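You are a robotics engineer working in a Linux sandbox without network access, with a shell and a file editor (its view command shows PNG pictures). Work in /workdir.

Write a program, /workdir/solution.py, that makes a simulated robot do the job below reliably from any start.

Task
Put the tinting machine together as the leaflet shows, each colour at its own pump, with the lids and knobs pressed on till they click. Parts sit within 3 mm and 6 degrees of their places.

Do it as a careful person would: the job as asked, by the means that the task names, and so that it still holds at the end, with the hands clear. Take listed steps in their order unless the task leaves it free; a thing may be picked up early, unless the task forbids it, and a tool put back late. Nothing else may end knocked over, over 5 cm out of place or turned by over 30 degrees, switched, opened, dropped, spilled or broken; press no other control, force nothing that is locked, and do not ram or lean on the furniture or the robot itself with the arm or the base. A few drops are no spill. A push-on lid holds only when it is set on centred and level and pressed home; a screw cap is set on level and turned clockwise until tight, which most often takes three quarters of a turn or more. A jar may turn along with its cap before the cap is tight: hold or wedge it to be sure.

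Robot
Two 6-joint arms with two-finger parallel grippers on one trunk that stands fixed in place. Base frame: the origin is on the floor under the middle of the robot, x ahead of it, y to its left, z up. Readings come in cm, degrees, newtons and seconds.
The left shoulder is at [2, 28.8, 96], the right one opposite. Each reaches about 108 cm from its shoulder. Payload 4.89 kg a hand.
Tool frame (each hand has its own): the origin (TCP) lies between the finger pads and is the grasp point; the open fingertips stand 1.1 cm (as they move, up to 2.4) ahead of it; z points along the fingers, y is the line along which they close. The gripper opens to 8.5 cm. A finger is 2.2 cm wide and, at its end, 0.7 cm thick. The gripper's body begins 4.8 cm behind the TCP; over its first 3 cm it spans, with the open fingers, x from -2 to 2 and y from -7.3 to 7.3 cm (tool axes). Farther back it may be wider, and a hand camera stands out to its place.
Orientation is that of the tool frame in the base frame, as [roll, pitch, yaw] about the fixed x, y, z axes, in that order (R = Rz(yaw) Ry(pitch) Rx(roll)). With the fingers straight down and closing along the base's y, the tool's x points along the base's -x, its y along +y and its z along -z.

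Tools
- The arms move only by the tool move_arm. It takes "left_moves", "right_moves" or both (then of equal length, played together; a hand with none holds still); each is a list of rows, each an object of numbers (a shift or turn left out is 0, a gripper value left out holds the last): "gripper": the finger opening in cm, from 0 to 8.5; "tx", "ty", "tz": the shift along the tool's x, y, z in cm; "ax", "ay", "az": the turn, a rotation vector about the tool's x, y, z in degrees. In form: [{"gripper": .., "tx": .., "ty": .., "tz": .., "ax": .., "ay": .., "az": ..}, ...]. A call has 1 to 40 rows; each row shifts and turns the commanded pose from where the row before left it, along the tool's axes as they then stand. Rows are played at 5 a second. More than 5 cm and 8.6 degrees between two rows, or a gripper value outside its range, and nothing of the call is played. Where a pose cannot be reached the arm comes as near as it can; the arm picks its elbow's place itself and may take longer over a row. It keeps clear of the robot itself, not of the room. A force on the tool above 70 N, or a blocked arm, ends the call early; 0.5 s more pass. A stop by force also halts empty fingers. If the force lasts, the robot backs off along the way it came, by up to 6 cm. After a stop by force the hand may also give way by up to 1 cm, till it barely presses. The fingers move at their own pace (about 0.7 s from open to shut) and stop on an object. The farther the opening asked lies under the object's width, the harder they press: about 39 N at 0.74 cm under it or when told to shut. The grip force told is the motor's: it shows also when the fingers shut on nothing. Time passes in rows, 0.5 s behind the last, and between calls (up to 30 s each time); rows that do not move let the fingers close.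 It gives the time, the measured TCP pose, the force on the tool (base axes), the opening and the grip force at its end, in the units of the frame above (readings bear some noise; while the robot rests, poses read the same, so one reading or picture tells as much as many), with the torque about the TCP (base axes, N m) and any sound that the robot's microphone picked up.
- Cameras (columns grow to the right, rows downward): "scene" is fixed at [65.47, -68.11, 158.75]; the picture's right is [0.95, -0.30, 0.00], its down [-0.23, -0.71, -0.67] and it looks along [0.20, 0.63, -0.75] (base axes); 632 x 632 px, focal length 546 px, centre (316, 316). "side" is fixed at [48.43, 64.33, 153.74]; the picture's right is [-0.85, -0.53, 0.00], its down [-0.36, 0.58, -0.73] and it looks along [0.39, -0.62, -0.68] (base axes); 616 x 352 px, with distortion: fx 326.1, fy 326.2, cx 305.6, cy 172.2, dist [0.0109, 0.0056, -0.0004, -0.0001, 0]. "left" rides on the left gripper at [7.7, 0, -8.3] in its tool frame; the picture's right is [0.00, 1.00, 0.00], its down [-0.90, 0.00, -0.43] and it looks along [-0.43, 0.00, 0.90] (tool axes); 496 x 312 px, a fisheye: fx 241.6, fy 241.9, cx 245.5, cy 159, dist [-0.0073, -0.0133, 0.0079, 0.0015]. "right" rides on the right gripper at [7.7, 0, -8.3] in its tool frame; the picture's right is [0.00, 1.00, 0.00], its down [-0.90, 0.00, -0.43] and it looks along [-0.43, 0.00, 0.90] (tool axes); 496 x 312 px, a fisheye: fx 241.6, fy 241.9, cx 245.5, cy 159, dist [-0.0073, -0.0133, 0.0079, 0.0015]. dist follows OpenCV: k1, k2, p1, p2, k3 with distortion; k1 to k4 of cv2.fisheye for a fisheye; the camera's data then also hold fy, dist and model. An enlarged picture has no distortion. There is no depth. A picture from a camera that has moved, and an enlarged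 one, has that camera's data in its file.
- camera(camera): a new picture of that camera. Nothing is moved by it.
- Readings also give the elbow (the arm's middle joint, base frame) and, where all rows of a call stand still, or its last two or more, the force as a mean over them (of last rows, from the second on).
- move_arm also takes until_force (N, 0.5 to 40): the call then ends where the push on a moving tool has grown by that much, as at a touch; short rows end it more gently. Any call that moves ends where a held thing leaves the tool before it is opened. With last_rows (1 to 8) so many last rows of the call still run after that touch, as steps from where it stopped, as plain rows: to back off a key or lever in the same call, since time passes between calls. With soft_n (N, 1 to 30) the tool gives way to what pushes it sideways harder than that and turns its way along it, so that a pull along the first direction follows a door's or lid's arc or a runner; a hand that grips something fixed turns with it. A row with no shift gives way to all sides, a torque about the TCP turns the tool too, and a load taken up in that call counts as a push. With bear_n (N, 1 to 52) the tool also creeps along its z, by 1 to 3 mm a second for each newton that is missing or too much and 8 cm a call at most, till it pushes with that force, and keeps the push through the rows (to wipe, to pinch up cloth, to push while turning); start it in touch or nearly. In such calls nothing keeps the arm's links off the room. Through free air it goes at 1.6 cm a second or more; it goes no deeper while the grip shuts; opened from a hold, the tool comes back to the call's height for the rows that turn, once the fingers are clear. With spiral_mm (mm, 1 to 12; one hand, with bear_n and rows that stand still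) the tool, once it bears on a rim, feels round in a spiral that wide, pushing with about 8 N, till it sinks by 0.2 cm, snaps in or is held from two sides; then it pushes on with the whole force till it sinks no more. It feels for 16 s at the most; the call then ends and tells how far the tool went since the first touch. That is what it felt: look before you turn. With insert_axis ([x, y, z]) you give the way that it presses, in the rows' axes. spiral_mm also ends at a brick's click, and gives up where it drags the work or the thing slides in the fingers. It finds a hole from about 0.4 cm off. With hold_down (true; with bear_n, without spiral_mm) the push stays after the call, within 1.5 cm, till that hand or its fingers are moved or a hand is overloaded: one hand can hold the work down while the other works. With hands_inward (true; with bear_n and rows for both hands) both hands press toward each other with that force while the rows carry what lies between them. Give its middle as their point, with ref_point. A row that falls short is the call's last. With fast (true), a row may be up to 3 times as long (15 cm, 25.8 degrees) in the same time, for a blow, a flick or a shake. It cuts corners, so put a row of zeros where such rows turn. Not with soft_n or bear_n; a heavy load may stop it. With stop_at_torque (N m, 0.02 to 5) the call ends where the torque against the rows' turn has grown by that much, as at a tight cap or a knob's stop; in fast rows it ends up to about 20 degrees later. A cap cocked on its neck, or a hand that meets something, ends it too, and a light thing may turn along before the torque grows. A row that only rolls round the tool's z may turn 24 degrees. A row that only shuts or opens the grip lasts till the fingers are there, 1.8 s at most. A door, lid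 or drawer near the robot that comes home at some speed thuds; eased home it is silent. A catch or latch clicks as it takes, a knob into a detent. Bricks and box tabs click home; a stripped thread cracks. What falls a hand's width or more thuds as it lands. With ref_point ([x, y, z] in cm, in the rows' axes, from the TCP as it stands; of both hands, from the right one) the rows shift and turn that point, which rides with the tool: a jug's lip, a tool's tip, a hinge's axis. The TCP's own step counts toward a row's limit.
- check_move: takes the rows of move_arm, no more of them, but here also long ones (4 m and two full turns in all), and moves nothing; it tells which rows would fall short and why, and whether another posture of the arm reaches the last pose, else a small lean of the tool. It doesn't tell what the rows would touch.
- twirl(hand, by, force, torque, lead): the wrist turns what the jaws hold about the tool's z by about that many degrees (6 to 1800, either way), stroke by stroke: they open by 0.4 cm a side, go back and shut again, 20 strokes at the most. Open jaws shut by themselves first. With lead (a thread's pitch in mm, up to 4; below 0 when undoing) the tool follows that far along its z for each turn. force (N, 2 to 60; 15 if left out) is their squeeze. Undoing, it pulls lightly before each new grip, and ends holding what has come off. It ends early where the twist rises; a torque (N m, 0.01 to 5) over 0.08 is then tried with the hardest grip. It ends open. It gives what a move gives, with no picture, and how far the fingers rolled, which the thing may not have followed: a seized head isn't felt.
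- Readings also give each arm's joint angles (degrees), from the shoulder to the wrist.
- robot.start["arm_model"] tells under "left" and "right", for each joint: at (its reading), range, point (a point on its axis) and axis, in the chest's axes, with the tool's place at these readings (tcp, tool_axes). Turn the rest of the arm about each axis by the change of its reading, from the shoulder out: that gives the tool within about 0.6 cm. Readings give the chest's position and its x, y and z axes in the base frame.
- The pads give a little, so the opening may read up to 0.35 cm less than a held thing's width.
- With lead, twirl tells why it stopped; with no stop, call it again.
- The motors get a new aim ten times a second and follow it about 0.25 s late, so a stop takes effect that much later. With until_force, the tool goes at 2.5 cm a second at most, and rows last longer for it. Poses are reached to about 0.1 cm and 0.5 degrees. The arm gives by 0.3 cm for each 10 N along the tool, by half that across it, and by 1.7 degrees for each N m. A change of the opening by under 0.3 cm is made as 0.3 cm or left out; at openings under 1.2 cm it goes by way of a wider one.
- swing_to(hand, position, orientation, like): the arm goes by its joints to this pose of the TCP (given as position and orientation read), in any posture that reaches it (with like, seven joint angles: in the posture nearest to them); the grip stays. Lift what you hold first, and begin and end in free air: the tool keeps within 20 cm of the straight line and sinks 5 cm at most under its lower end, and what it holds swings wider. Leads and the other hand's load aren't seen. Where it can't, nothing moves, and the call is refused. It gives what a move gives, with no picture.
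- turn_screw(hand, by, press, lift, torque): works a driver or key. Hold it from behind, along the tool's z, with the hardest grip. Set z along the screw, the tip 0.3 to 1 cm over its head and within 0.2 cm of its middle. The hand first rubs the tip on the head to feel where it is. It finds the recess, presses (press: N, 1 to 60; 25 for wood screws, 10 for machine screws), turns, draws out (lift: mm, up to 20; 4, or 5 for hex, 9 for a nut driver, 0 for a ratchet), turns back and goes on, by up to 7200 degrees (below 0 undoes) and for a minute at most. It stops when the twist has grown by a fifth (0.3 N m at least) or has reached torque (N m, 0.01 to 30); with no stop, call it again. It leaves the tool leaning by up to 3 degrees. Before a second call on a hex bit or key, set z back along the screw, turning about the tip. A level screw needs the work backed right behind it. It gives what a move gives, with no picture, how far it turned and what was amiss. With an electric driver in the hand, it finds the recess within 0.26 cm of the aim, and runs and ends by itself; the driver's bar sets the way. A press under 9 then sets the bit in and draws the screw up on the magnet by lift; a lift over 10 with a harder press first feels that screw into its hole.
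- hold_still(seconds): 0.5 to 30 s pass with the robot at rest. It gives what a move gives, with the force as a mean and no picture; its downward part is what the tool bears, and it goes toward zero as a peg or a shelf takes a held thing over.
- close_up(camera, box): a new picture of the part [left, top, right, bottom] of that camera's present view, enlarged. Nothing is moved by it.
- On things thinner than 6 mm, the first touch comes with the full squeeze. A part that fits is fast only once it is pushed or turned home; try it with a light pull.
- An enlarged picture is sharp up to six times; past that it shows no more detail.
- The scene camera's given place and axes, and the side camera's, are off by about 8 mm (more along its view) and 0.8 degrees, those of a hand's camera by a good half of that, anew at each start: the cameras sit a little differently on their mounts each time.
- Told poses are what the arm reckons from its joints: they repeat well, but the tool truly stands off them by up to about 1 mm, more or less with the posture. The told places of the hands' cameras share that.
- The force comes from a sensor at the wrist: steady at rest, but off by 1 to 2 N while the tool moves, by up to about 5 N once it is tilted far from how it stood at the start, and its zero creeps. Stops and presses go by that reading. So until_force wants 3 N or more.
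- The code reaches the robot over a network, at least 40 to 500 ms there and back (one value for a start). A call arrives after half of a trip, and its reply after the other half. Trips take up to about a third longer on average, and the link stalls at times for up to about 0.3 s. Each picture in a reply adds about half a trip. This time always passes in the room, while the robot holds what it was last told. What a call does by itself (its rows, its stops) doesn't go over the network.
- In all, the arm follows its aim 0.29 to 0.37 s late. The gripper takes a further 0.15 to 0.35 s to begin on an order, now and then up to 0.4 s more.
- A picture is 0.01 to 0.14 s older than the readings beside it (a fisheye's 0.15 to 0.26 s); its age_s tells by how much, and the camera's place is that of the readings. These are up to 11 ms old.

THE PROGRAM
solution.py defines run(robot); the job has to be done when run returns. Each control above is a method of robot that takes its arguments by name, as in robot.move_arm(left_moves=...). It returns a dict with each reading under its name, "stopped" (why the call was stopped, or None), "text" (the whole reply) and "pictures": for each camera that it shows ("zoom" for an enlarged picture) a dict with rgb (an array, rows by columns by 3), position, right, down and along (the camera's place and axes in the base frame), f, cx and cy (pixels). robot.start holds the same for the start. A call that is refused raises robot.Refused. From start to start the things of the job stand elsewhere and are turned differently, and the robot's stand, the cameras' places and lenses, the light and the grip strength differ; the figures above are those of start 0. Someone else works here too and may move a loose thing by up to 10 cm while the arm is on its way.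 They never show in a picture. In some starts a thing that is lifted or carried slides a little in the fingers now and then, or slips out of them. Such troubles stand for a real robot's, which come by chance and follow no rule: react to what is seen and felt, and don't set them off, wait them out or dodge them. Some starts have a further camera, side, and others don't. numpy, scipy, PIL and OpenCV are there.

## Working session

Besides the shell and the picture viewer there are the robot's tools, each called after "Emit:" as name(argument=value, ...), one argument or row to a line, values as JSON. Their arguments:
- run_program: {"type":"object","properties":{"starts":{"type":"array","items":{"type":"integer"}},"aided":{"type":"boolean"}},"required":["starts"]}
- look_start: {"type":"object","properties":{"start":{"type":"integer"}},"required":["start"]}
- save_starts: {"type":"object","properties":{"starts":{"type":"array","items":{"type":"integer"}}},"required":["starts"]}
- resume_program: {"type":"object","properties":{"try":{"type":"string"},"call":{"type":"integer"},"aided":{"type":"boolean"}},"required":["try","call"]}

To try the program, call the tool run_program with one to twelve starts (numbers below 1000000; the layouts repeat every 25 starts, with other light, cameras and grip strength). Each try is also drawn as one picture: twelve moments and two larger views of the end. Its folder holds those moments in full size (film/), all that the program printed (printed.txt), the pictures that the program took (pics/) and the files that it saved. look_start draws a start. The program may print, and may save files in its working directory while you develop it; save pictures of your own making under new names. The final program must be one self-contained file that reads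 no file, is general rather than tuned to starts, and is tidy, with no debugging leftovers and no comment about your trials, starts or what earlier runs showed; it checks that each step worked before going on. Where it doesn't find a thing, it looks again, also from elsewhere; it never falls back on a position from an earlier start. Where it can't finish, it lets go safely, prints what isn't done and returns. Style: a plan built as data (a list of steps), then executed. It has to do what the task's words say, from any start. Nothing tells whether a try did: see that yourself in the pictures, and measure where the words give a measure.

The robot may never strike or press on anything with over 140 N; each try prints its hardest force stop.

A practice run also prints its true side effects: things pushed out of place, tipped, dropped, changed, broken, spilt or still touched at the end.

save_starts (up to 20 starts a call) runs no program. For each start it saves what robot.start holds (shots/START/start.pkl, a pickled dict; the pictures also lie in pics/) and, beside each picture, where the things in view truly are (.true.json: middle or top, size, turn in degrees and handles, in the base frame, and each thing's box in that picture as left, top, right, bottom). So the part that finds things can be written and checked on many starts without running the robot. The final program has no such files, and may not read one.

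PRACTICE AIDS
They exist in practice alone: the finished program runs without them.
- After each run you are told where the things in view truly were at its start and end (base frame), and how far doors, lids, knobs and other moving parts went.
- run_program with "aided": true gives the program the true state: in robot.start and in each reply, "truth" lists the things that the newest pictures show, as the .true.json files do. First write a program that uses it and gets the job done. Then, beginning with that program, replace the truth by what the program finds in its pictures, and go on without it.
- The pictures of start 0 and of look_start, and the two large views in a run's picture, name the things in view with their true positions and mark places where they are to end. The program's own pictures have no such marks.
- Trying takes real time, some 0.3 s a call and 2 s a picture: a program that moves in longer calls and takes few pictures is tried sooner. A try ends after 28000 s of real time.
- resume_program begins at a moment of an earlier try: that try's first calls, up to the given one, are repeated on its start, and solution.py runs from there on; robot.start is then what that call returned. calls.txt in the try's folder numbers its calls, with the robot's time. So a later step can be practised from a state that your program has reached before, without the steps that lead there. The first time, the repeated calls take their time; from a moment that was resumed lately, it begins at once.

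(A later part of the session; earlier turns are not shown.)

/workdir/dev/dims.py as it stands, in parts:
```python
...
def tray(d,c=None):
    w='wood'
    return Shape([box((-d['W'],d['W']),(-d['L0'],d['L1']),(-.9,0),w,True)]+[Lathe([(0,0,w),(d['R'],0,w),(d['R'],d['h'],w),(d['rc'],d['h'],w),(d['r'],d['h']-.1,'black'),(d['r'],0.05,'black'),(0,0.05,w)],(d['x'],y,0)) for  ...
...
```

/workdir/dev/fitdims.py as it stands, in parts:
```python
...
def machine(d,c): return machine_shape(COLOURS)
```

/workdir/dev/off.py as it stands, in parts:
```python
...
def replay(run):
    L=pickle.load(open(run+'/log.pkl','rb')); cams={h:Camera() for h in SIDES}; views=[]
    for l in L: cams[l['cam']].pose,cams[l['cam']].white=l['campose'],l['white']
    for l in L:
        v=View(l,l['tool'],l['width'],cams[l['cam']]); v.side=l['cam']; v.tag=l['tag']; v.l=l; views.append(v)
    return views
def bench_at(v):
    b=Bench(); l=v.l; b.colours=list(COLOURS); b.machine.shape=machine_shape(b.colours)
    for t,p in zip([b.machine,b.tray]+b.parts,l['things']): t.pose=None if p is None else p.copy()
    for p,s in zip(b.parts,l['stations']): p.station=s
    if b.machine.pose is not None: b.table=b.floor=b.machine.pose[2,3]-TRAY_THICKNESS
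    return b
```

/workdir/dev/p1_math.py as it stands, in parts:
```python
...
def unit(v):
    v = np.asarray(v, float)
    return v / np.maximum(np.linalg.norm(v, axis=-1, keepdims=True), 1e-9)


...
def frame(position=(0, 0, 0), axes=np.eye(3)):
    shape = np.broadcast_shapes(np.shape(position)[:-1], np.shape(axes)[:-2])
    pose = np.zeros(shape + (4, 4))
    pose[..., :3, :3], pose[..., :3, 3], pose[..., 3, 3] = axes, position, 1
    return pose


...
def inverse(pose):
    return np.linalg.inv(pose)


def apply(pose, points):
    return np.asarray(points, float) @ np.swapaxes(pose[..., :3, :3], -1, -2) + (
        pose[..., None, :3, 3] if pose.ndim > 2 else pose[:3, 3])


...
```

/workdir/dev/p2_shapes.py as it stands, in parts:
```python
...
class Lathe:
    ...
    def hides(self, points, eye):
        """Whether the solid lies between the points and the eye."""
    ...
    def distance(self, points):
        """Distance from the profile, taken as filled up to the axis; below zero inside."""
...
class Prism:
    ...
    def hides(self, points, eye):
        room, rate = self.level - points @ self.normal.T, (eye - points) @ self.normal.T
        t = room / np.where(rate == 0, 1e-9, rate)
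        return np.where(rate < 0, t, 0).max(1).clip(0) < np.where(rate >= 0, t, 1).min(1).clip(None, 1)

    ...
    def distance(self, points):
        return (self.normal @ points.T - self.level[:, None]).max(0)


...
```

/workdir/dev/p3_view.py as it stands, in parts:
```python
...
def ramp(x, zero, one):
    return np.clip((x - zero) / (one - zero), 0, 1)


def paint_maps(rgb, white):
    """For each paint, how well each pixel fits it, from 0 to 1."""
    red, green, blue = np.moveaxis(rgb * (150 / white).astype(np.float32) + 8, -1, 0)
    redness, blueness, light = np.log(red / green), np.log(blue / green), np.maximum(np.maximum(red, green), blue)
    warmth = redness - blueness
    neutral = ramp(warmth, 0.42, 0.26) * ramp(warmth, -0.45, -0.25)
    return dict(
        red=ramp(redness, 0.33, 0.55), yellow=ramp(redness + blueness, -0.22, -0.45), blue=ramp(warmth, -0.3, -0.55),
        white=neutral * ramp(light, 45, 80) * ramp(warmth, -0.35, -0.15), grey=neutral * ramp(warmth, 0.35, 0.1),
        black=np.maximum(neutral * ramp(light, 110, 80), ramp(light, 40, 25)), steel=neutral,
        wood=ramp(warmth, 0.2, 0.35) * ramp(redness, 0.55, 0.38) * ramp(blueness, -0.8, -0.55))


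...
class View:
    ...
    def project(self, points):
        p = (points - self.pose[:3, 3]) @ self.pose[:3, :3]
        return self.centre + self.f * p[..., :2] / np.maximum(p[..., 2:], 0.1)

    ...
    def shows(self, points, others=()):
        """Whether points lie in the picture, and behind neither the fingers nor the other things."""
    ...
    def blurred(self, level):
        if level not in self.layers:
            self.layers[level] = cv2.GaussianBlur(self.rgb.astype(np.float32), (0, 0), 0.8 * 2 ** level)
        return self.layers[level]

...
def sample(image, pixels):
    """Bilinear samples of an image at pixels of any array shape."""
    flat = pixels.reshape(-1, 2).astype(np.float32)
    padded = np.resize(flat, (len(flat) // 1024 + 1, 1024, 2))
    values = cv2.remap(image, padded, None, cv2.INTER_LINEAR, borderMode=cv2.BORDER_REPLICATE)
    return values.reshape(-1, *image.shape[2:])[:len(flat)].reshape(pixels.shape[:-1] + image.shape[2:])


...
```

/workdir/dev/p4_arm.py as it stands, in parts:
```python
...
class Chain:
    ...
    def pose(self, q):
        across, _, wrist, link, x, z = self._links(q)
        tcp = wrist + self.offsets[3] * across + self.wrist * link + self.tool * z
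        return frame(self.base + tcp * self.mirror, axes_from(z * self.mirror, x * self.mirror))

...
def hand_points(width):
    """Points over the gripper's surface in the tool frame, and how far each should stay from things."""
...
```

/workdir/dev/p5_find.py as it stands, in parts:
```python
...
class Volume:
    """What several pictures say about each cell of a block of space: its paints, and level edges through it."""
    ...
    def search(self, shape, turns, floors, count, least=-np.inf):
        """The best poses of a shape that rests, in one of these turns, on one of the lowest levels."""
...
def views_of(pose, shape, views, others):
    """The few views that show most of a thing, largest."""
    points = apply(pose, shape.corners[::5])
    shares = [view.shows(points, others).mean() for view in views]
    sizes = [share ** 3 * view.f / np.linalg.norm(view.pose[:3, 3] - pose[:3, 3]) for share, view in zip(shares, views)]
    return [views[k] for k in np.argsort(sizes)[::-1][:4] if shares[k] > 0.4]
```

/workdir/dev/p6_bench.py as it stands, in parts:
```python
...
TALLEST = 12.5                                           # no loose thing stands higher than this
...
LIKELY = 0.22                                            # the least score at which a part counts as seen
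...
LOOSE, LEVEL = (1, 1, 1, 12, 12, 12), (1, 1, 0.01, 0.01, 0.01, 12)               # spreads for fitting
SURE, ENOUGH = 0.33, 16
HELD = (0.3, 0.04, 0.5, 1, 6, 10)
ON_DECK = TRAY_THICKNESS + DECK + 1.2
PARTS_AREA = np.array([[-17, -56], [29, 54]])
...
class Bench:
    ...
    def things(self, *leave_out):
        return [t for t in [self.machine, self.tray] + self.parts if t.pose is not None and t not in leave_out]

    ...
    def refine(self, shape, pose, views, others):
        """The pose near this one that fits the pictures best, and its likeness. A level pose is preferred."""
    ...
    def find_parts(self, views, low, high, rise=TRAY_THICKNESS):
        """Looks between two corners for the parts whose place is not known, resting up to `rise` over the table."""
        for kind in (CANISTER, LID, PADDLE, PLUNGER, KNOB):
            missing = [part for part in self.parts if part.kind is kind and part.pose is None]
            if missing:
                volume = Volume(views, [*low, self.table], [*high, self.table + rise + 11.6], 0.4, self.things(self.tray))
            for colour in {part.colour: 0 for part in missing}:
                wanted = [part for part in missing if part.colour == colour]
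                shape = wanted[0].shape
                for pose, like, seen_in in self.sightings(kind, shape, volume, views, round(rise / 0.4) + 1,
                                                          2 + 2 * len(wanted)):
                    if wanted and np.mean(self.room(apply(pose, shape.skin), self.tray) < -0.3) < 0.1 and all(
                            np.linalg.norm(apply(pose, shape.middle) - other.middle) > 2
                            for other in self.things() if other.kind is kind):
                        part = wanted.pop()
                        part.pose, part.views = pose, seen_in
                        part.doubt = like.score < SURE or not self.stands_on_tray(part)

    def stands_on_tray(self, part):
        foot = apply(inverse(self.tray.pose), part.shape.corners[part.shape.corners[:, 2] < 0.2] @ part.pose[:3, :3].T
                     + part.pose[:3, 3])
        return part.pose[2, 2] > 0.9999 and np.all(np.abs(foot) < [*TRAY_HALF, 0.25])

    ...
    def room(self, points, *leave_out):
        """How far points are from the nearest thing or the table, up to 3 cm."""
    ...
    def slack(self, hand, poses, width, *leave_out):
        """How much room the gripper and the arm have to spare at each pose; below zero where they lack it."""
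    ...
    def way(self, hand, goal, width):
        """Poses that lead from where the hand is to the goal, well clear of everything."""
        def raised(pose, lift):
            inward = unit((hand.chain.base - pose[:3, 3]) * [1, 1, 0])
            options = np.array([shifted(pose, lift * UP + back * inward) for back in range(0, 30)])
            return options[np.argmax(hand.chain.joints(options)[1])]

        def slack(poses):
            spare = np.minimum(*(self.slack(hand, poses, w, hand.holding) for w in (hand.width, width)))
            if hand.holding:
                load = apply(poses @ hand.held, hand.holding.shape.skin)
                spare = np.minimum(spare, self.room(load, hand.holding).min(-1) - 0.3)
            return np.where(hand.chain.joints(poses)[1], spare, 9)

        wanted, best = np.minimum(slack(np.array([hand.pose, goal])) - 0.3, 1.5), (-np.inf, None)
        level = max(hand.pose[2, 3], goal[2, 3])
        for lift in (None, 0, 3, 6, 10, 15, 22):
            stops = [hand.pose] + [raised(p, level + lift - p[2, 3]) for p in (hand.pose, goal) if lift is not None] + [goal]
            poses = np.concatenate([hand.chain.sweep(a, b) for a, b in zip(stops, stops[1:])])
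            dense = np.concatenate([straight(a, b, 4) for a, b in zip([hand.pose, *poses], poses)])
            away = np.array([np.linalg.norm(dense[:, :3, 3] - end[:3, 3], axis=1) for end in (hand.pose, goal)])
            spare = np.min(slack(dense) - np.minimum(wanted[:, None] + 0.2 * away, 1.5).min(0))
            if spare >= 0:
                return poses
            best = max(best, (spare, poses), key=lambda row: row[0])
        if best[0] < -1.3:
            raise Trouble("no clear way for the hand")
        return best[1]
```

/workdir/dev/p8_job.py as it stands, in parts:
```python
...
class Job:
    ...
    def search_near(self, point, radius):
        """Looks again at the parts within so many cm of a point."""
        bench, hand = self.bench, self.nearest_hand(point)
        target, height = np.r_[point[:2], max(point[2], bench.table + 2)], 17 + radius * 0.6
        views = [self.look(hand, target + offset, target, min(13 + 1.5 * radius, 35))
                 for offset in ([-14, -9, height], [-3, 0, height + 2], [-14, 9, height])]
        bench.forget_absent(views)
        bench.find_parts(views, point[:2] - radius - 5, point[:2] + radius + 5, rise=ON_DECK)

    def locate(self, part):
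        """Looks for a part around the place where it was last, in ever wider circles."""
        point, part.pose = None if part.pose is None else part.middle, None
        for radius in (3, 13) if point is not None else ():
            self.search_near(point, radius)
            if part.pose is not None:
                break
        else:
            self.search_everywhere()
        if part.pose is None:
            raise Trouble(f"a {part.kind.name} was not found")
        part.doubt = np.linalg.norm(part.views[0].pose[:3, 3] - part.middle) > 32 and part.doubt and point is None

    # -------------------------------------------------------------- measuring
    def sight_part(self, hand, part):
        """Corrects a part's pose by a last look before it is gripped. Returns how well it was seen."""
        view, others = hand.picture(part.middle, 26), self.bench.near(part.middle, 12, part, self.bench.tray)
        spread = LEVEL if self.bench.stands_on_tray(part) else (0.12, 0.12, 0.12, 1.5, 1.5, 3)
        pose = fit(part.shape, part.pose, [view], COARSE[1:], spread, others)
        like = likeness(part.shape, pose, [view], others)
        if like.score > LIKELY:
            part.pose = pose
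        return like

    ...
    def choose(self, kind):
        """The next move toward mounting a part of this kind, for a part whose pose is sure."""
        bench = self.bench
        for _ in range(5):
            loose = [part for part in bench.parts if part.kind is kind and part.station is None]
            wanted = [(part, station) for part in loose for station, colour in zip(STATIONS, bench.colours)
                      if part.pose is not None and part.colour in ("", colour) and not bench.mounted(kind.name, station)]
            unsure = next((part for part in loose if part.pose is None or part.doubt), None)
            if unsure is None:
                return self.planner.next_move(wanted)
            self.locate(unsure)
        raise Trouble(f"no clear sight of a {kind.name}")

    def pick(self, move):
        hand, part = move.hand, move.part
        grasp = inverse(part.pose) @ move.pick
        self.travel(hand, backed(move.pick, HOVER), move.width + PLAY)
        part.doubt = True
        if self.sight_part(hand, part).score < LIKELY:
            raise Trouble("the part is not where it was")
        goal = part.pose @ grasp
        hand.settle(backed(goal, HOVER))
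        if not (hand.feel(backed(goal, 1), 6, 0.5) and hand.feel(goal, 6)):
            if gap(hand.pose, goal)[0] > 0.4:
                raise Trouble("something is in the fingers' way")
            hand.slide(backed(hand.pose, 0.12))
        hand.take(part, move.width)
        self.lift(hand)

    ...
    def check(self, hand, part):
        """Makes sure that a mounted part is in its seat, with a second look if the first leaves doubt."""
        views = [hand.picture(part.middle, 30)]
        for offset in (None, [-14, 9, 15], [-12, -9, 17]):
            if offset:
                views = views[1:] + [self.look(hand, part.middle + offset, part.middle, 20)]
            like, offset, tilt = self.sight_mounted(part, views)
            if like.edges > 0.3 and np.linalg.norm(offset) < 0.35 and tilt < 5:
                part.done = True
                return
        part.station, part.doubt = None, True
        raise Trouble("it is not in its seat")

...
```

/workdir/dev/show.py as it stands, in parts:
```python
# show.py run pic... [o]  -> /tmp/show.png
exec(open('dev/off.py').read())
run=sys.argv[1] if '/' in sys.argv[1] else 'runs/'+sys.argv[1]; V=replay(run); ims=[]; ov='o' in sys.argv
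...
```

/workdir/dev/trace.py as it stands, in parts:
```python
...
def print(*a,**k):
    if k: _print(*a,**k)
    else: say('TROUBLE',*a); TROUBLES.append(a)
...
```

View /tmp/a.png

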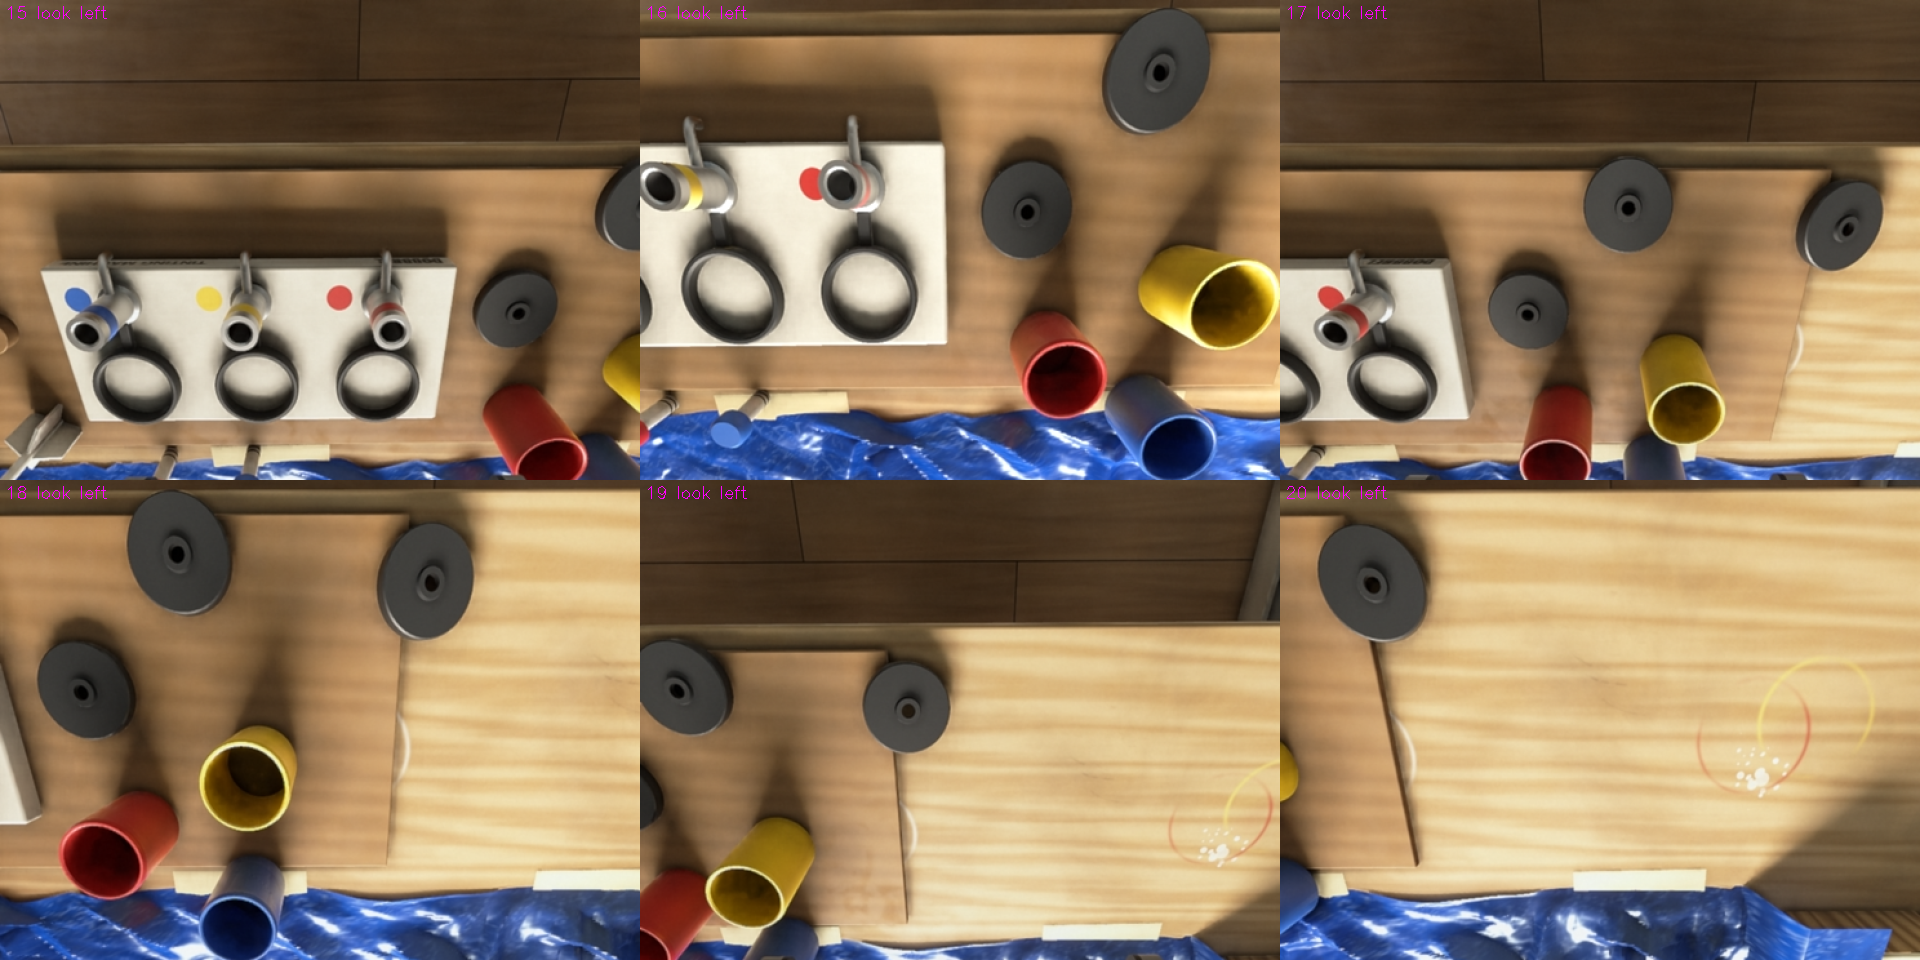

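View /tmp/show.png

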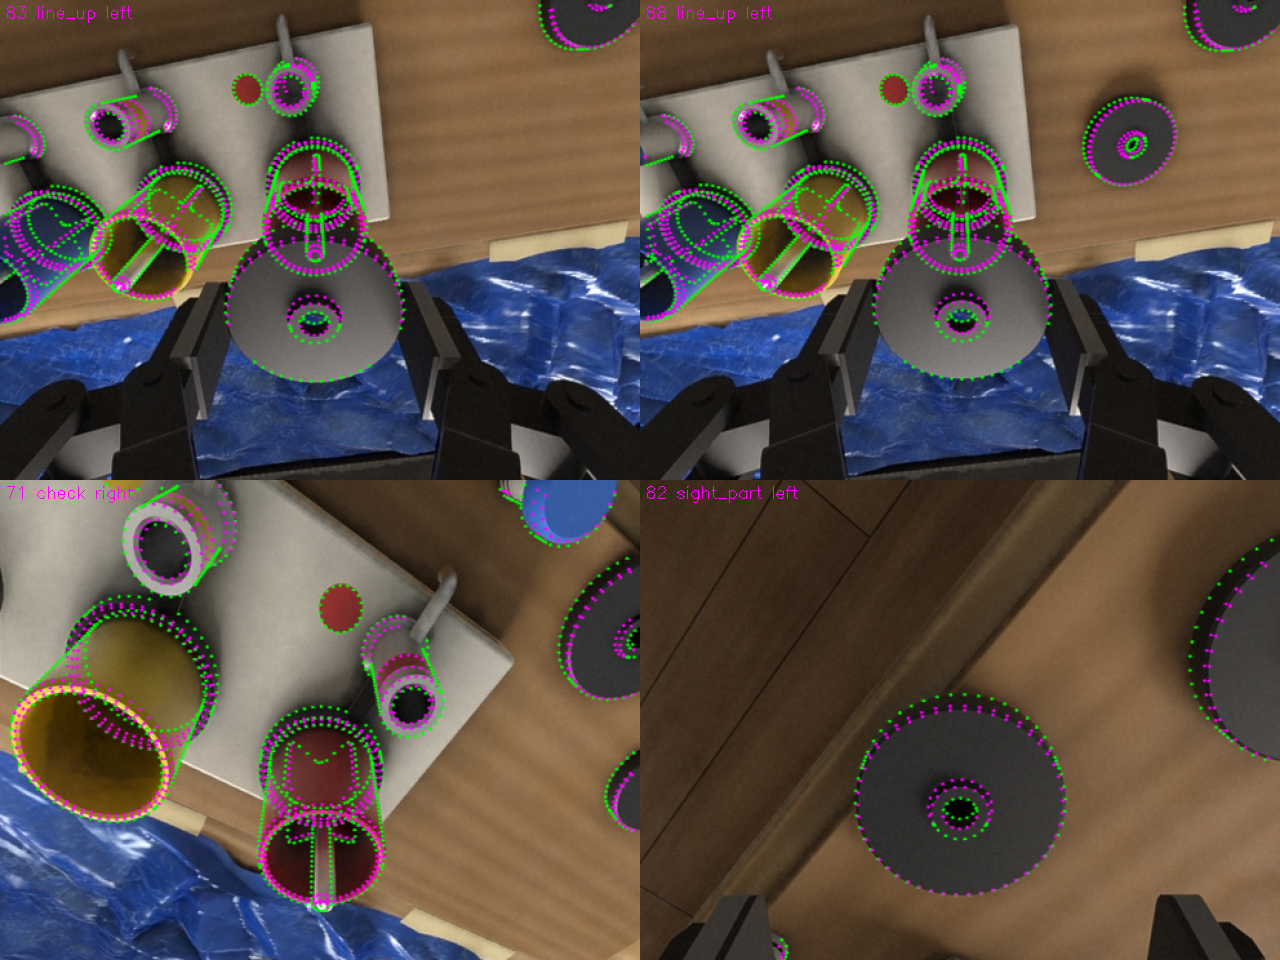

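```bash
cd /workdir; cat > dev/t20.py <<'EOF'
exec(open('dev/off.py').read())
V=replay('runs/013_start21')
print([(i,v.side) for i,v in enumerate(V[:60]) if i==0 or V[i-1].side!=v.side])
b=bench_at(V[46]); print(b.tray.pose[:3,3], b.machine.pose[:3,3])
part=b.parts[2]; pose=frame([84.2,21.2,81])
for name,vs in (('survey',V[1:21]),('s1',V[21:33]),('s2',V[33:45]),('s3',V[45:57])):
    near=b.near(pose[:3,3],12,b.tray); seen=views_of(pose,part.shape,vs,near)
    p,l=b.refine(part.shape,pose,seen,near)
    print(name,[V.index(v) for v in seen],p[:3,3],l, np.mean(b.room(apply(p,part.shape.skin),b.tray)<-.3))
    vol=Volume(vs,[*(b.tray.pose[:2,3]+PARTS_AREA[0]),b.table],[*(b.tray.pose[:2,3]+PARTS_AREA[1]),b.table+ON_DECK+11.6],.4,b.things(b.tray))
    for turns in part.kind.turns:
        print([(round(float(s),2),p[:3,3].round(1)) for s,p in vol.search(part.shape,turns,13,4)])
EOF
python3 dev/t20.py
```

```text
[(0, 'right'), (11, 'left'), (27, 'right'), (33, 'left'), (39, 'right'), (45, 'left'), (51, 'right'), (57, 'left')]
[71.68 -8.02 80.92] [72.22 -7.97 80.91]
survey [18, 16, 17, 15] [84.23 21.07 80.96] Likeness(edges=np.float64(0.3503116166270767), paint=np.float64(0.578805479069706), evidence=np.float64(130.13314275538536)) 0.0
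[(0.58, array([84.3, 21.2, 81.2])), (0.49, array([97.9,  7.2, 80.8])), (0.42, array([98.5, 43.2, 84.7])), (0.41, array([ 97.9, -38.4,  80.8]))]
[(0.55, array([ 97.9, -34.2,  85.8])), (0.55, array([ 97.9, -31.4,  85.8])), (0.54, array([ 97.9, -28.2,  86.2])), (0.54, array([ 97.9, -26.6,  85.8]))]
[(0.55, array([84.3, 21.2, 88.4])), (0.48, array([97.9,  7.6, 88. ])), (0.43, array([ 97.9, -38.4,  88. ])), (0.39, array([94.3,  7.6, 91.2]))]
s1 [24, 23, 22, 25] [84.46 21.18 80.51] Likeness(edges=np.float64(0.367573127572384), paint=np.float64(0.599442150306144), evidence=np.float64(126.04390422029152)) 0.0
[(0.57, array([83.9, 21.2, 81.6])), (0.5, array([97.9,  6.8, 80.8])), (0.48, array([ 97.9, -62. ,  80.8])), (0.47, array([ 97.9, -37.6,  80.4]))]
[(0.53, array([ 97.9, -35.8,  86.2])), (0.53, array([ 97.9, -20.2,  85.8])), (0.51, array([ 97.9, -24.6,  85.8])), (0.51, array([97.9, -8.6, 85.8]))]
[(0.55, array([83.9, 21.2, 88.8])), (0.51, array([ 97.9, -62. ,  88. ])), (0.5, array([97.9,  6.8, 88. ])), (0.43, array([ 97.9, -37.6,  87.6]))]
s2 [36, 38, 37, 35] [84.31 21.16 81.06] Likeness(edges=np.float64(0.37935518987331923), paint=np.float64(0.681856206783294), evidence=np.float64(137.31386013019159)) 0.0
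[(0.6, array([83.9, 21.2, 81.6])), (0.48, array([ 97.9, -61.6,  80.8])), (0.48, array([84.9, 43.2, 85.1])), (0.43, array([ 85.3, -61.6,  84.3]))]
[(0.53, array([ 97.9, -34.6,  85.8])), (0.53, array([ 97.9, -17. ,  84.6])), (0.52, array([ 97.9, -19.8,  84.6])), (0.52, array([ 97.9, -27.8,  85.8]))]
[(0.58, array([83.9, 21.2, 88.8])), (0.51, array([ 97.9, -61.6,  88. ])), (0.44, array([ 97.9, -38.4,  88. ])), (0.4, array([97.9, 43.2, 90.4]))]
s3 [48, 46, 47, 50] [84.35 21.08 80.96] Likeness(edges=np.float64(0.3710834521474855), paint=np.float64(0.6224564047281066), evidence=np.float64(115.31243575152064)) 0.0
[(0.57, array([84.3, 21.2, 81.2])), (0.49, array([97.9,  7.2, 80.4])), (0.41, array([ 97.9, -38. ,  80.4])), (0.39, array([ 86.1, -61.6,  83.1]))]
[(0.54, array([97.9, 17.4, 85.8])), (0.53, array([97.9, -5. , 85.8])), (0.53, array([ 97.9, -10.2,  84.6])), (0.52, array([ 97.9, -21.8,  84.6]))]
[(0.54, array([84.3, 21.2, 88.4])), (0.49, array([97.9,  7.2, 88. ])), (0.38, array([ 97.9, -38. ,  87.6])), (0.38, array([97.9, 10.4, 88. ]))]
```

```bash
cd /workdir; cat > dev/t21.py <<'EOF'
exec(open('dev/off.py').read())
def pix(v,shape,pose,paint,others):
    eye=apply(inverse(pose),v.pose[:3,3]); f=np.sum(unit(eye-shape.skin)*shape.normals,1)>.4
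    f&=~shape.hides(shape.skin+.03*shape.normals,eye); P=apply(pose,shape.skin); f&=v.shows(P,others)&(shape.paints==paint)
    c=sample(v.blurred(0),v.project(P[f]))*150/v.camera.white+8
    return np.c_[np.log(c[:,0]/c[:,1]),np.log(c[:,2]/c[:,1]),c.max(1)] if len(c) else np.zeros((0,3))
V=replay('runs/013_start21'); b=bench_at(V[46]); b.parts[2].pose=frame([84.23,21.1,80.95])
for p in b.things(b.tray,b.machine):
    for paint in set(p.shape.paints)-{''}:
        X=np.concatenate([pix(v,p.shape,p.pose,paint,b.near(p.middle,12,p,b.tray)) for v in V[1:21]])
        if len(X): print(p.colour,p.kind.name,paint,len(X),'red',np.percentile(X[:,0],[10,30,50,70,90]),'blue',np.percentile(X[:,1],[10,30,50,70,90]),'warm',np.percentile(X[:,0]-X[:,1],[10,30,50,70,90]),'L',np.percentile(X[:,2],[10,50,90]).round())
print([v.camera.white for v in (V[1],V[15])])
EOF
python3 dev/t21.py
```

```text
red canister red 336 red [0.79 0.93 1.01 1.08 1.42] blue [-0.32 -0.23 -0.15 -0.03  0.05] warm [0.87 1.11 1.2  1.28 1.41] L [ 44.  76. 126.]
yellow canister yellow 152 red [0.12 0.22 0.24 0.32 0.36] blue [-1.71 -1.42 -1.3  -1.18 -0.64] warm [0.78 1.43 1.58 1.66 2.04] L [ 38.  81. 131.]
blue canister blue 217 red [-0.45 -0.32 -0.14 -0.05  0.07] blue [0.16 0.28 0.42 0.66 0.91] warm [-1.33 -1.02 -0.53 -0.35 -0.13] L [ 35.  53. 108.]
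 paddle white 657 red [0.02 0.05 0.07 0.09 0.13] blue [-0.15 -0.1  -0.08 -0.06 -0.01] warm [0.03 0.12 0.15 0.19 0.28] L [ 53.  81. 135.]
 paddle white 276 red [0.02 0.06 0.07 0.09 0.12] blue [-0.16 -0.12 -0.09 -0.07  0.02] warm [-0.01  0.13  0.16  0.2   0.29] L [ 54.  80. 124.]
 paddle white 114 red [-0.02  0.02  0.05  0.07  0.12] blue [-0.12 -0.08 -0.05 -0.01  0.05] warm [-0.07  0.04  0.1   0.14  0.23] L [ 59. 116. 163.]
 lid black 190 red [-0.01 -0.01 -0.    0.    0.06] blue [-0.03  0.02  0.02  0.03  0.03] warm [-0.04 -0.03 -0.03 -0.02  0.08] L [44. 53. 59.]
 lid black 265 red [-0.02 -0.01 -0.01 -0.    0.08] blue [-0.07  0.02  0.03  0.03  0.03] warm [-0.05 -0.04 -0.04 -0.03  0.14] L [40. 51. 60.]
 lid black 413 red [-0.01 -0.    0.01  0.01  0.13] blue [-0.14 -0.    0.01  0.02  0.03] warm [-0.03 -0.02 -0.01  0.01  0.28] L [31. 45. 57.]
 knob grey 155 red [-0.03 -0.03 -0.02 -0.    0.07] blue [-0.06  0.03  0.04  0.05  0.06] warm [-0.08 -0.08 -0.07 -0.04  0.13] L [59. 84. 90.]
 knob grey 162 red [-0.03 -0.02 -0.02 -0.    0.09] blue [-0.07  0.03  0.04  0.05  0.05] warm [-0.08 -0.07 -0.07 -0.03  0.16] L [ 49. 104. 109.]
 knob grey 184 red [-0.03 -0.03 -0.02 -0.    0.08] blue [-0.06  0.03  0.05  0.05  0.06] warm [-0.09 -0.08 -0.08 -0.04  0.14] L [ 63. 107. 114.]
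red plunger red 270 red [0.02 0.35 0.69 0.85 0.93] blue [-0.06  0.01  0.04  0.08  0.16] warm [-0.09  0.22  0.63  0.84  0.97] L [ 86. 117. 172.]
red plunger white 212 red [0.05 0.09 0.11 0.13 0.19] blue [-0.21 -0.14 -0.1  -0.07  0.02] warm [0.05 0.16 0.22 0.27 0.4 ] L [ 55.  90. 107.]
yellow plunger white 38 red [0.05 0.08 0.1  0.12 0.19] blue [-0.28 -0.16 -0.12 -0.09 -0.06] warm [0.11 0.18 0.22 0.26 0.5 ] L [ 65.  83. 109.]
yellow plunger yellow 89 red [0.07 0.1  0.11 0.17 0.22] blue [-1.28 -1.12 -0.96 -0.82 -0.58] warm [0.71 0.97 1.07 1.26 1.49] L [ 91. 145. 157.]
[array([236.91, 228.6 , 201.98], dtype=float32), array([234.81, 228.1 , 209.37], dtype=float32)]
```

```bash
cd /workdir; python3 - <<'EOF'
import re
def sub(f,a,b,n=1):
    s=open(f).read(); assert s.count(a)>=1,(f,a); open(f,'w').write(s.replace(a,b) if n==0 else s.replace(a,b,n))
sub('dev/p3_view.py',"blue=ramp(warmth, -0.3, -0.55)","blue=ramp(warmth, -0.15, -0.4)")
sub('dev/p3_view.py',"black=np.maximum(neutral * ramp(light, 110, 80), ramp(light, 40, 25))","black=np.maximum(neutral * ramp(light, 140, 75), ramp(light, 40, 25))")
sub('dev/p6_bench.py','''                    if wanted and np.mean(self.room(apply(pose, shape.skin), self.tray) < -0.3) < 0.1 and all(
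                            np.linalg.norm(apply(pose, shape.middle) - other.middle) > 2
                            for other in self.things() if other.kind is kind):
''','''                    if wanted and self.vacant(kind, shape, pose):
''')
sub('dev/p6_bench.py','''    def stands_on_tray(self, part):''','''    def vacant(self, kind, shape, pose):
        """Whether a part could be here, given the things that are known."""
        skin, middle = apply(pose, shape.skin), apply(pose, shape.middle)
        sunk = np.any([skin[:, 2] < self.table - 0.3] + [t.distance(skin) < -0.3 for t in self.things(self.tray)], 0)
        return sunk.mean() < 0.1 and all(np.linalg.norm(middle - t.middle) > 2 for t in self.things() if t.kind is kind)

    def stands_on_tray(self, part):''')
sub('dev/p6_bench.py','''            spare = np.min(slack(dense) - np.minimum(wanted[:, None] + 0.2 * away, 1.5).min(0))
            if spare >= 0:
                return poses
''','''            spare = np.min(slack(dense) - np.minimum(wanted[:, None] + 0.2 * away, 1.5).min(0))
            aside = np.array([np.linalg.norm((dense - end)[:, :2, 3], axis=1) for end in (hand.pose, goal)])
            high = np.minimum(lowest(np.array([hand.pose, goal]))[:, None] + 2 * (aside - 3), tops).min(0)
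            spare = min(spare, max(np.min(lowest(dense) - high), -0.1))
            if spare >= 0:
                return poses
''')
sub('dev/p6_bench.py','''        wanted, best = np.minimum(slack(np.array([hand.pose, goal])) - 0.3, 1.5), (-np.inf, None)
''','''        def lowest(poses):
            points = hand_points(round(width, 1))[0][::4]
            if hand.holding:
                points = np.r_[points, apply(hand.held, hand.holding.shape.skin)]
            return apply(poses, points)[..., 2].min(-1)

        wanted, best = np.minimum(slack(np.array([hand.pose, goal])) - 0.3, 1.5), (-np.inf, None)
        tops = self.floor if self.table is None else self.table + TALLEST
''')
sub('dev/p6_bench.py','''"""Poses that lead from where the hand is to the goal, well clear of everything."""''','''"""Poses that lead from where the hand is to the goal, well clear of everything.
        If it can, the hand crosses the bench high enough to miss even a thing that has been moved."""''')
sub('dev/p6_bench.py',"SURE, ENOUGH = 0.33, 16","SURE, ENOUGH, TRACED = 0.33, 16, 0.3")
sub('dev/p8_job.py','''        bench.find_parts(views, point[:2] - radius - 5, point[:2] + radius + 5, rise=ON_DECK)
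''','''        bench.find_parts(views, point[:2] - radius - 5, point[:2] + radius + 5, rise=ON_DECK)
        for part in bench.things(bench.machine, bench.tray):
            if radius < 5 and set(part.views) <= set(views) and np.linalg.norm((part.middle - point)[:2]) < 5:
                part.doubt = False
''')
sub('dev/p8_job.py','''        part.doubt = np.linalg.norm(part.views[0].pose[:3, 3] - part.middle) > 32 and part.doubt and point is None
''','')
sub('dev/p8_job.py',"if like.score > LIKELY:","if like.edges > TRACED:",0)
sub('dev/p8_job.py',").score < LIKELY:",").edges < TRACED:",0)
sub('dev/p8_job.py',"like.edges > 0.3 and","like.edges > TRACED and")
sub('dev/p8_job.py',"for _ in range(5):\n            loose","for _ in range(8):\n            loose")
EOF
cat > dev/sub.py <<'EOF'
def sub(f,a,b,n=1):
    f='/workdir/dev/'+f+'.py'; s=open(f).read(); assert s.count(a)>=1,(f,a); open(f,'w').write(s.replace(a,b) if n==0 else s.replace(a,b,n))
EOF
cat dev/t8.py; cat dev/par.sh; cat dev/mk.sh
```

```text
exec(open('dev/off.py').read())
def world(s):
    b,views=calibrated(s); M=b.machine; t1=time.time(); m=b.tray.pose[:3,3]
    b.find_parts(views,m[:2]+[-17,-56],m[:2]+[29,54]); out=[]
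    TT=truth(s%25)
    for p in b.parts:
        k=p.kind.name
        if p.pose is None: out.append(f'MISSING {p.colour} {k}'); continue
        tr=[x for x in TT if k in x['name'] and p.colour in x['name'] and not(k=='canister' and 'lid' in x['name'])]
        x=min(tr,key=lambda x:np.linalg.norm(p.middle-x['centre'])); d=np.linalg.norm(p.middle-x['centre']); dt=angle_between(p.pose[:3,2],UP)-x['tilt']
        if d>.3 or abs(dt)>4: out.append(f"{p.colour} {k} t{x['tilt']} d{d:.2f} dt{dt:.0f} n{len(p.views)}{'?' if p.doubt else ''}"+(str(p.middle) if d>2 else ''))
    print(s,f'{time.time()-t1:.0f}s doubts',sum(p.doubt for p in b.parts),' | '.join(out),flush=True)
    pickle.dump(dict(machine=M.pose,tray=b.tray.pose,parts=[p.pose for p in b.parts]),open(f'dev/worlds/{s%25}.pkl','wb'))
for s in sys.argv[1:]: world(int(s))
#!/bin/bash
# usage: par.sh script args...  (splits the args over two processes)
s=$1; shift; a=(); b=(); i=0
for x in "$@"; do if ((i%2)); then a+=($x); else b+=($x); fi; i=$((i+1)); done
export OMP_NUM_THREADS=1 OPENBLAS_NUM_THREADS=1
python $s "${a[@]}" > /tmp/pa.txt 2>&1 & python $s "${b[@]}" > /tmp/pb.txt 2>&1; wait; cat /tmp/pa.txt /tmp/pb.txt
#!/bin/bash
# mk.sh [trace]: builds solution.py
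cd /workdir/dev; cat p1_math.py p2_shapes.py p3_view.py p4_arm.py p5_find.py p6_bench.py p7_plan.py p8_job.py > ../solution.py
[ -n "$1" ] && cat trace.py >> ../solution.py
python -m py_compile ../solution.py && python -m pyflakes ../solution.py 2>/dev/null; wc -l ../solution.py
```

```bash
cd /workdir; dev/mk.sh t; (dev/par.sh dev/t8.py 0 1 2 3 4 5 6 7 8 9 10 11 12 13 14 15 16 17 18 19 20 22 23 24 > /tmp/t8.out 2>&1 &)
```

```text
1764 ../solution.py
```

Emit:
run_program(
  starts=[8,21,6,7],
  aided=true,
)

```text
start 8: the program ran to its end; ended at 828 s after 412 calls; force stops 0; side effects: none; picture: runs/014_start8/film.png
truly, at the start (base frame, cm): tinting machine middle [76.6, 2.0, 85.0], turned -90.0 degrees; red canister middle [83.3, 30.8, 84.7], turned 84.0 degrees; stirring paddle middle [87.1, -18.3, 85.7], turned 179.0 degrees; red plunger middle [66.1, -18.2, 84.2], turned -163.0 degrees; yellow canister middle [85.9, 40.4, 84.7], turned -29.0 degrees; stirring paddle middle [83.4, -26.0, 85.7], turned -45.0 degrees; yellow plunger middle [77.0, -36.8, 84.2], turned 173.0 degrees; blue canister middle [86.3, 21.5, 84.7], turned 54.0 degrees; stirring paddle middle [87.3, -37.8, 85.7], turned 11.0 degrees; blue plunger middle [66.3, 12.0, 84.2], turned -14.0 degrees; canister lid middle [71.8, 38.4, 81.6], turned -90.0 degrees; grey stirrer knob middle [72.2, -18.7, 81.8], turned 122.0 degrees; canister lid middle [71.8, 29.6, 81.6], turned -90.0 degrees; grey stirrer knob middle [72.7, -26.4, 81.8], turned -53.0 degrees; canister lid middle [67.6, 20.5, 81.6], turned -92.0 degrees; grey stirrer knob middle [68.1, -34.7, 81.8], turned 81.0 degrees
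truly, at the end (base frame, cm): tinting machine middle [76.6, 2.0, 85.0], turned -90.0 degrees; red canister middle [79.9, 11.0, 87.3], turned 85.0 degrees; stirring paddle middle [79.9, -6.9, 88.7], turned -171.0 degrees; red plunger middle [73.4, 11.0, 87.4], turned -143.0 degrees; yellow canister middle [79.9, 2.0, 87.3], turned -80.0 degrees; stirring paddle middle [79.9, 11.0, 88.7], turned -14.0 degrees; yellow plunger middle [73.5, 2.0, 87.4], turned -175.0 degrees; blue canister middle [79.9, -6.9, 87.3], turned 24.0 degrees; stirring paddle middle [79.9, 2.1, 88.7], turned 41.0 degrees; blue plunger middle [73.4, -7.0, 87.4], turned -35.0 degrees; canister lid middle [79.9, 2.0, 91.1], turned -110.0 degrees; grey stirrer knob middle [79.9, -6.9, 93.5], turned 132.0 degrees; canister lid middle [79.9, -6.9, 91.1], turned -110.0 degrees; grey stirrer knob middle [79.9, 2.1, 93.5], turned -33.0 degrees; canister lid middle [79.9, 11.0, 91.1], turned -52.0 degrees; grey stirrer knob middle [79.9, 11.0, 93.5], turned 121.0 degrees
done 15 troubles 0 pics 81 real 1110s cpu 69s

start 21: the program ran to its end; ended at 1008 s after 539 calls; force stops 0; side effects: none; picture: runs/014_start21/film.png
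truly, at the start (base frame, cm): tinting machine middle [71.6, -8.0, 85.0], turned -90.0 degrees; red canister middle [79.2, 13.3, 84.7], turned 77.0 degrees; stirring paddle middle [80.0, -26.1, 85.7], turned 66.0 degrees; red plunger middle [84.2, -17.2, 83.3], turned 41.0 degrees; yellow canister middle [74.7, 22.4, 84.7], turned -52.0 degrees; stirring paddle middle [61.5, -36.0, 85.7], turned 97.0 degrees; yellow plunger middle [71.1, -46.1, 84.2], turned 24.0 degrees; blue canister middle [84.2, 21.2, 84.8], turned 166.0 degrees; stirring paddle middle [82.4, -44.8, 85.7], turned 168.0 degrees; blue plunger middle [83.8, -9.5, 83.3], turned 177.0 degrees; canister lid middle [64.0, 33.2, 81.4], turned 23.0 degrees; grey stirrer knob middle [66.0, -29.9, 81.8], turned 145.0 degrees; canister lid middle [62.6, 18.5, 81.6], turned 3.0 degrees; grey stirrer knob middle [69.9, -38.8, 81.8], turned 116.0 degrees; canister lid middle [69.9, 11.3, 81.6], turned 178.0 degrees; grey stirrer knob middle [63.9, -46.9, 81.8], turned 26.0 degrees
truly, at the end (base frame, cm): tinting machine middle [71.6, -8.0, 85.0], turned -90.0 degrees; red canister middle [74.9, 1.0, 87.3], turned 37.0 degrees; stirring paddle middle [74.9, -7.9, 88.7], turned 86.0 degrees; red plunger middle [84.2, -17.2, 83.3], turned 41.0 degrees; yellow canister middle [74.9, -8.0, 87.3], turned -69.0 degrees; stirring paddle middle [74.9, 1.0, 88.7], turned 127.0 degrees; yellow plunger middle [71.1, -46.1, 84.2], turned 24.0 degrees; blue canister middle [74.9, -17.0, 87.3], turned 135.0 degrees; stirring paddle middle [75.0, -17.0, 88.7], turned -172.0 degrees; blue plunger middle [83.8, -9.5, 83.3], turned 177.0 degrees; canister lid middle [74.9, 1.0, 91.1], turned -79.0 degrees; grey stirrer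 knob middle [74.9, -7.9, 93.5], turned 165.0 degrees; canister lid middle [74.9, -8.0, 91.1], turned -17.0 degrees; grey stirrer knob middle [75.0, -17.0, 93.5], turned 76.0 degrees; canister lid middle [74.9, -17.0, 91.1], turned -172.0 degrees; grey stirrer knob middle [74.9, 1.0, 93.5], turned 66.0 degrees
done 12 troubles 7 pics 161 real 1396s cpu 111s

start 6: the program ran to its end; ended at 668 s after 353 calls; force stops 0; side effects: none; picture: runs/014_start6/film.png
truly, at the start (base frame, cm): tinting machine middle [76.9, 10.2, 84.9], turned 175.0 degrees; red canister middle [83.0, 26.7, 84.8], turned 75.0 degrees; stirring paddle middle [78.1, -2.3, 85.7], turned -176.0 degrees; red plunger middle [75.8, -29.5, 83.3], turned -31.0 degrees; yellow canister middle [64.0, 23.4, 84.7], turned 11.0 degrees; stirring paddle middle [84.7, -11.3, 85.5], turned 153.0 degrees; yellow plunger middle [63.2, -22.8, 84.2], turned 121.0 degrees; blue canister middle [83.6, 38.5, 84.8], turned -177.0 degrees; stirring paddle middle [67.9, -16.9, 85.7], turned -180.0 degrees; blue plunger middle [69.6, -10.7, 84.2], turned -121.0 degrees; canister lid middle [68.7, 48.8, 81.6], turned 95.0 degrees; grey stirrer knob middle [60.6, -10.1, 81.8], turned -131.0 degrees; canister lid middle [66.8, 39.6, 81.6], turned -90.0 degrees; grey stirrer knob middle [60.6, -16.5, 81.8], turned 109.0 degrees; canister lid middle [66.8, 30.8, 81.6], turned -90.0 degrees; grey stirrer knob middle [64.8, -27.7, 81.8], turned -118.0 degrees
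truly, at the end (base frame, cm): tinting machine middle [76.9, 10.2, 84.9], turned 175.0 degrees; red canister middle [85.6, 6.1, 87.1], turned 25.0 degrees; stirring paddle middle [76.8, 7.1, 88.7], turned -166.0 degrees; red plunger middle [75.8, -29.5, 83.3], turned -31.0 degrees; yellow canister middle [76.7, 7.0, 87.2], turned -28.0 degrees; stirring paddle middle [67.8, 7.9, 88.7], turned -178.0 degrees; yellow plunger middle [63.2, -22.8, 84.2], turned 121.0 degrees; blue canister middle [67.7, 7.8, 87.3], turned 120.0 degrees; stirring paddle middle [85.7, 6.1, 88.6], turned -169.0 degrees; blue plunger middle [69.6, -10.7, 84.2], turned -121.0 degrees; canister lid middle [65.9, 47.0, 81.6], turned 96.0 degrees; grey stirrer knob middle [60.6, -10.1, 81.8], turned -131.0 degrees; canister lid middle [71.8, 39.5, 81.6], turned -70.0 degrees; grey stirrer knob middle [60.6, -16.5, 81.8], turned 109.0 degrees; canister lid middle [71.7, 25.6, 81.6], turned -70.0 degrees; grey stirrer knob middle [64.8, -27.7, 81.8], turned -118.0 degrees
done 6 troubles 7 pics 95 real 918s cpu 75s

start 7: the program ran to its end; ended at 920 s after 426 calls; force stops 0; side effects: none; picture: runs/014_start7/film.png
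truly, at the start (base frame, cm): tinting machine middle [76.6, 2.0, 85.0], turned -90.0 degrees; red canister middle [86.3, 31.0, 84.7], turned -18.0 degrees; stirring paddle middle [83.4, -18.0, 85.7], turned -45.0 degrees; red plunger middle [66.8, -14.4, 84.2], turned 100.0 degrees; yellow canister middle [87.4, 43.5, 84.4], turned 128.0 degrees; stirring paddle middle [83.4, -26.0, 85.7], turned -45.0 degrees; yellow plunger middle [85.8, -39.7, 83.3], turned -167.0 degrees; blue canister middle [82.1, 21.4, 84.7], turned -90.0 degrees; stirring paddle middle [76.1, -40.2, 84.9], turned -20.0 degrees; blue plunger middle [88.6, 7.9, 83.3], turned -77.0 degrees; canister lid middle [68.4, 43.3, 81.4], turned -140.0 degrees; grey stirrer knob middle [69.4, -20.6, 81.8], turned -18.0 degrees; canister lid middle [70.2, 30.2, 81.6], turned -122.0 degrees; grey stirrer knob middle [68.8, -29.3, 81.8], turned -10.0 degrees; canister lid middle [71.8, 20.8, 81.6], turned -90.0 degrees; grey stirrer knob middle [67.5, -35.3, 81.8], turned -33.0 degrees
truly, at the end (base frame, cm): tinting machine middle [76.6, 2.0, 85.0], turned -90.0 degrees; red canister middle [79.9, 11.0, 87.3], turned -27.0 degrees; stirring paddle middle [79.9, -6.9, 88.7], turned -35.0 degrees; red plunger middle [73.4, 10.9, 87.4], turned 121.0 degrees; yellow canister middle [79.9, 2.0, 87.3], turned 5.0 degrees; stirring paddle middle [79.9, 2.1, 88.7], turned -25.0 degrees; yellow plunger middle [73.4, 2.0, 87.4], turned -137.0 degrees; blue canister middle [79.9, -7.0, 87.3], turned -100.0 degrees; stirring paddle middle [79.9, 11.0, 88.7], turned 20.0 degrees; blue plunger middle [73.4, -7.0, 87.4], turned -47.0 degrees; canister lid middle [79.9, 11.0, 91.1], turned 119.0 degrees; grey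 stirrer knob middle [79.9, 2.1, 93.5], turned 32.0 degrees; canister lid middle [79.9, 2.0, 91.1], turned -143.0 degrees; grey stirrer knob middle [79.9, 11.0, 93.5], turned 20.0 degrees; canister lid middle [79.9, -7.0, 91.1], turned -62.0 degrees; grey stirrer knob middle [79.9, -6.9, 93.5], turned 8.0 degrees
done 15 troubles 1 pics 92 real 1233s cpu 73s
```

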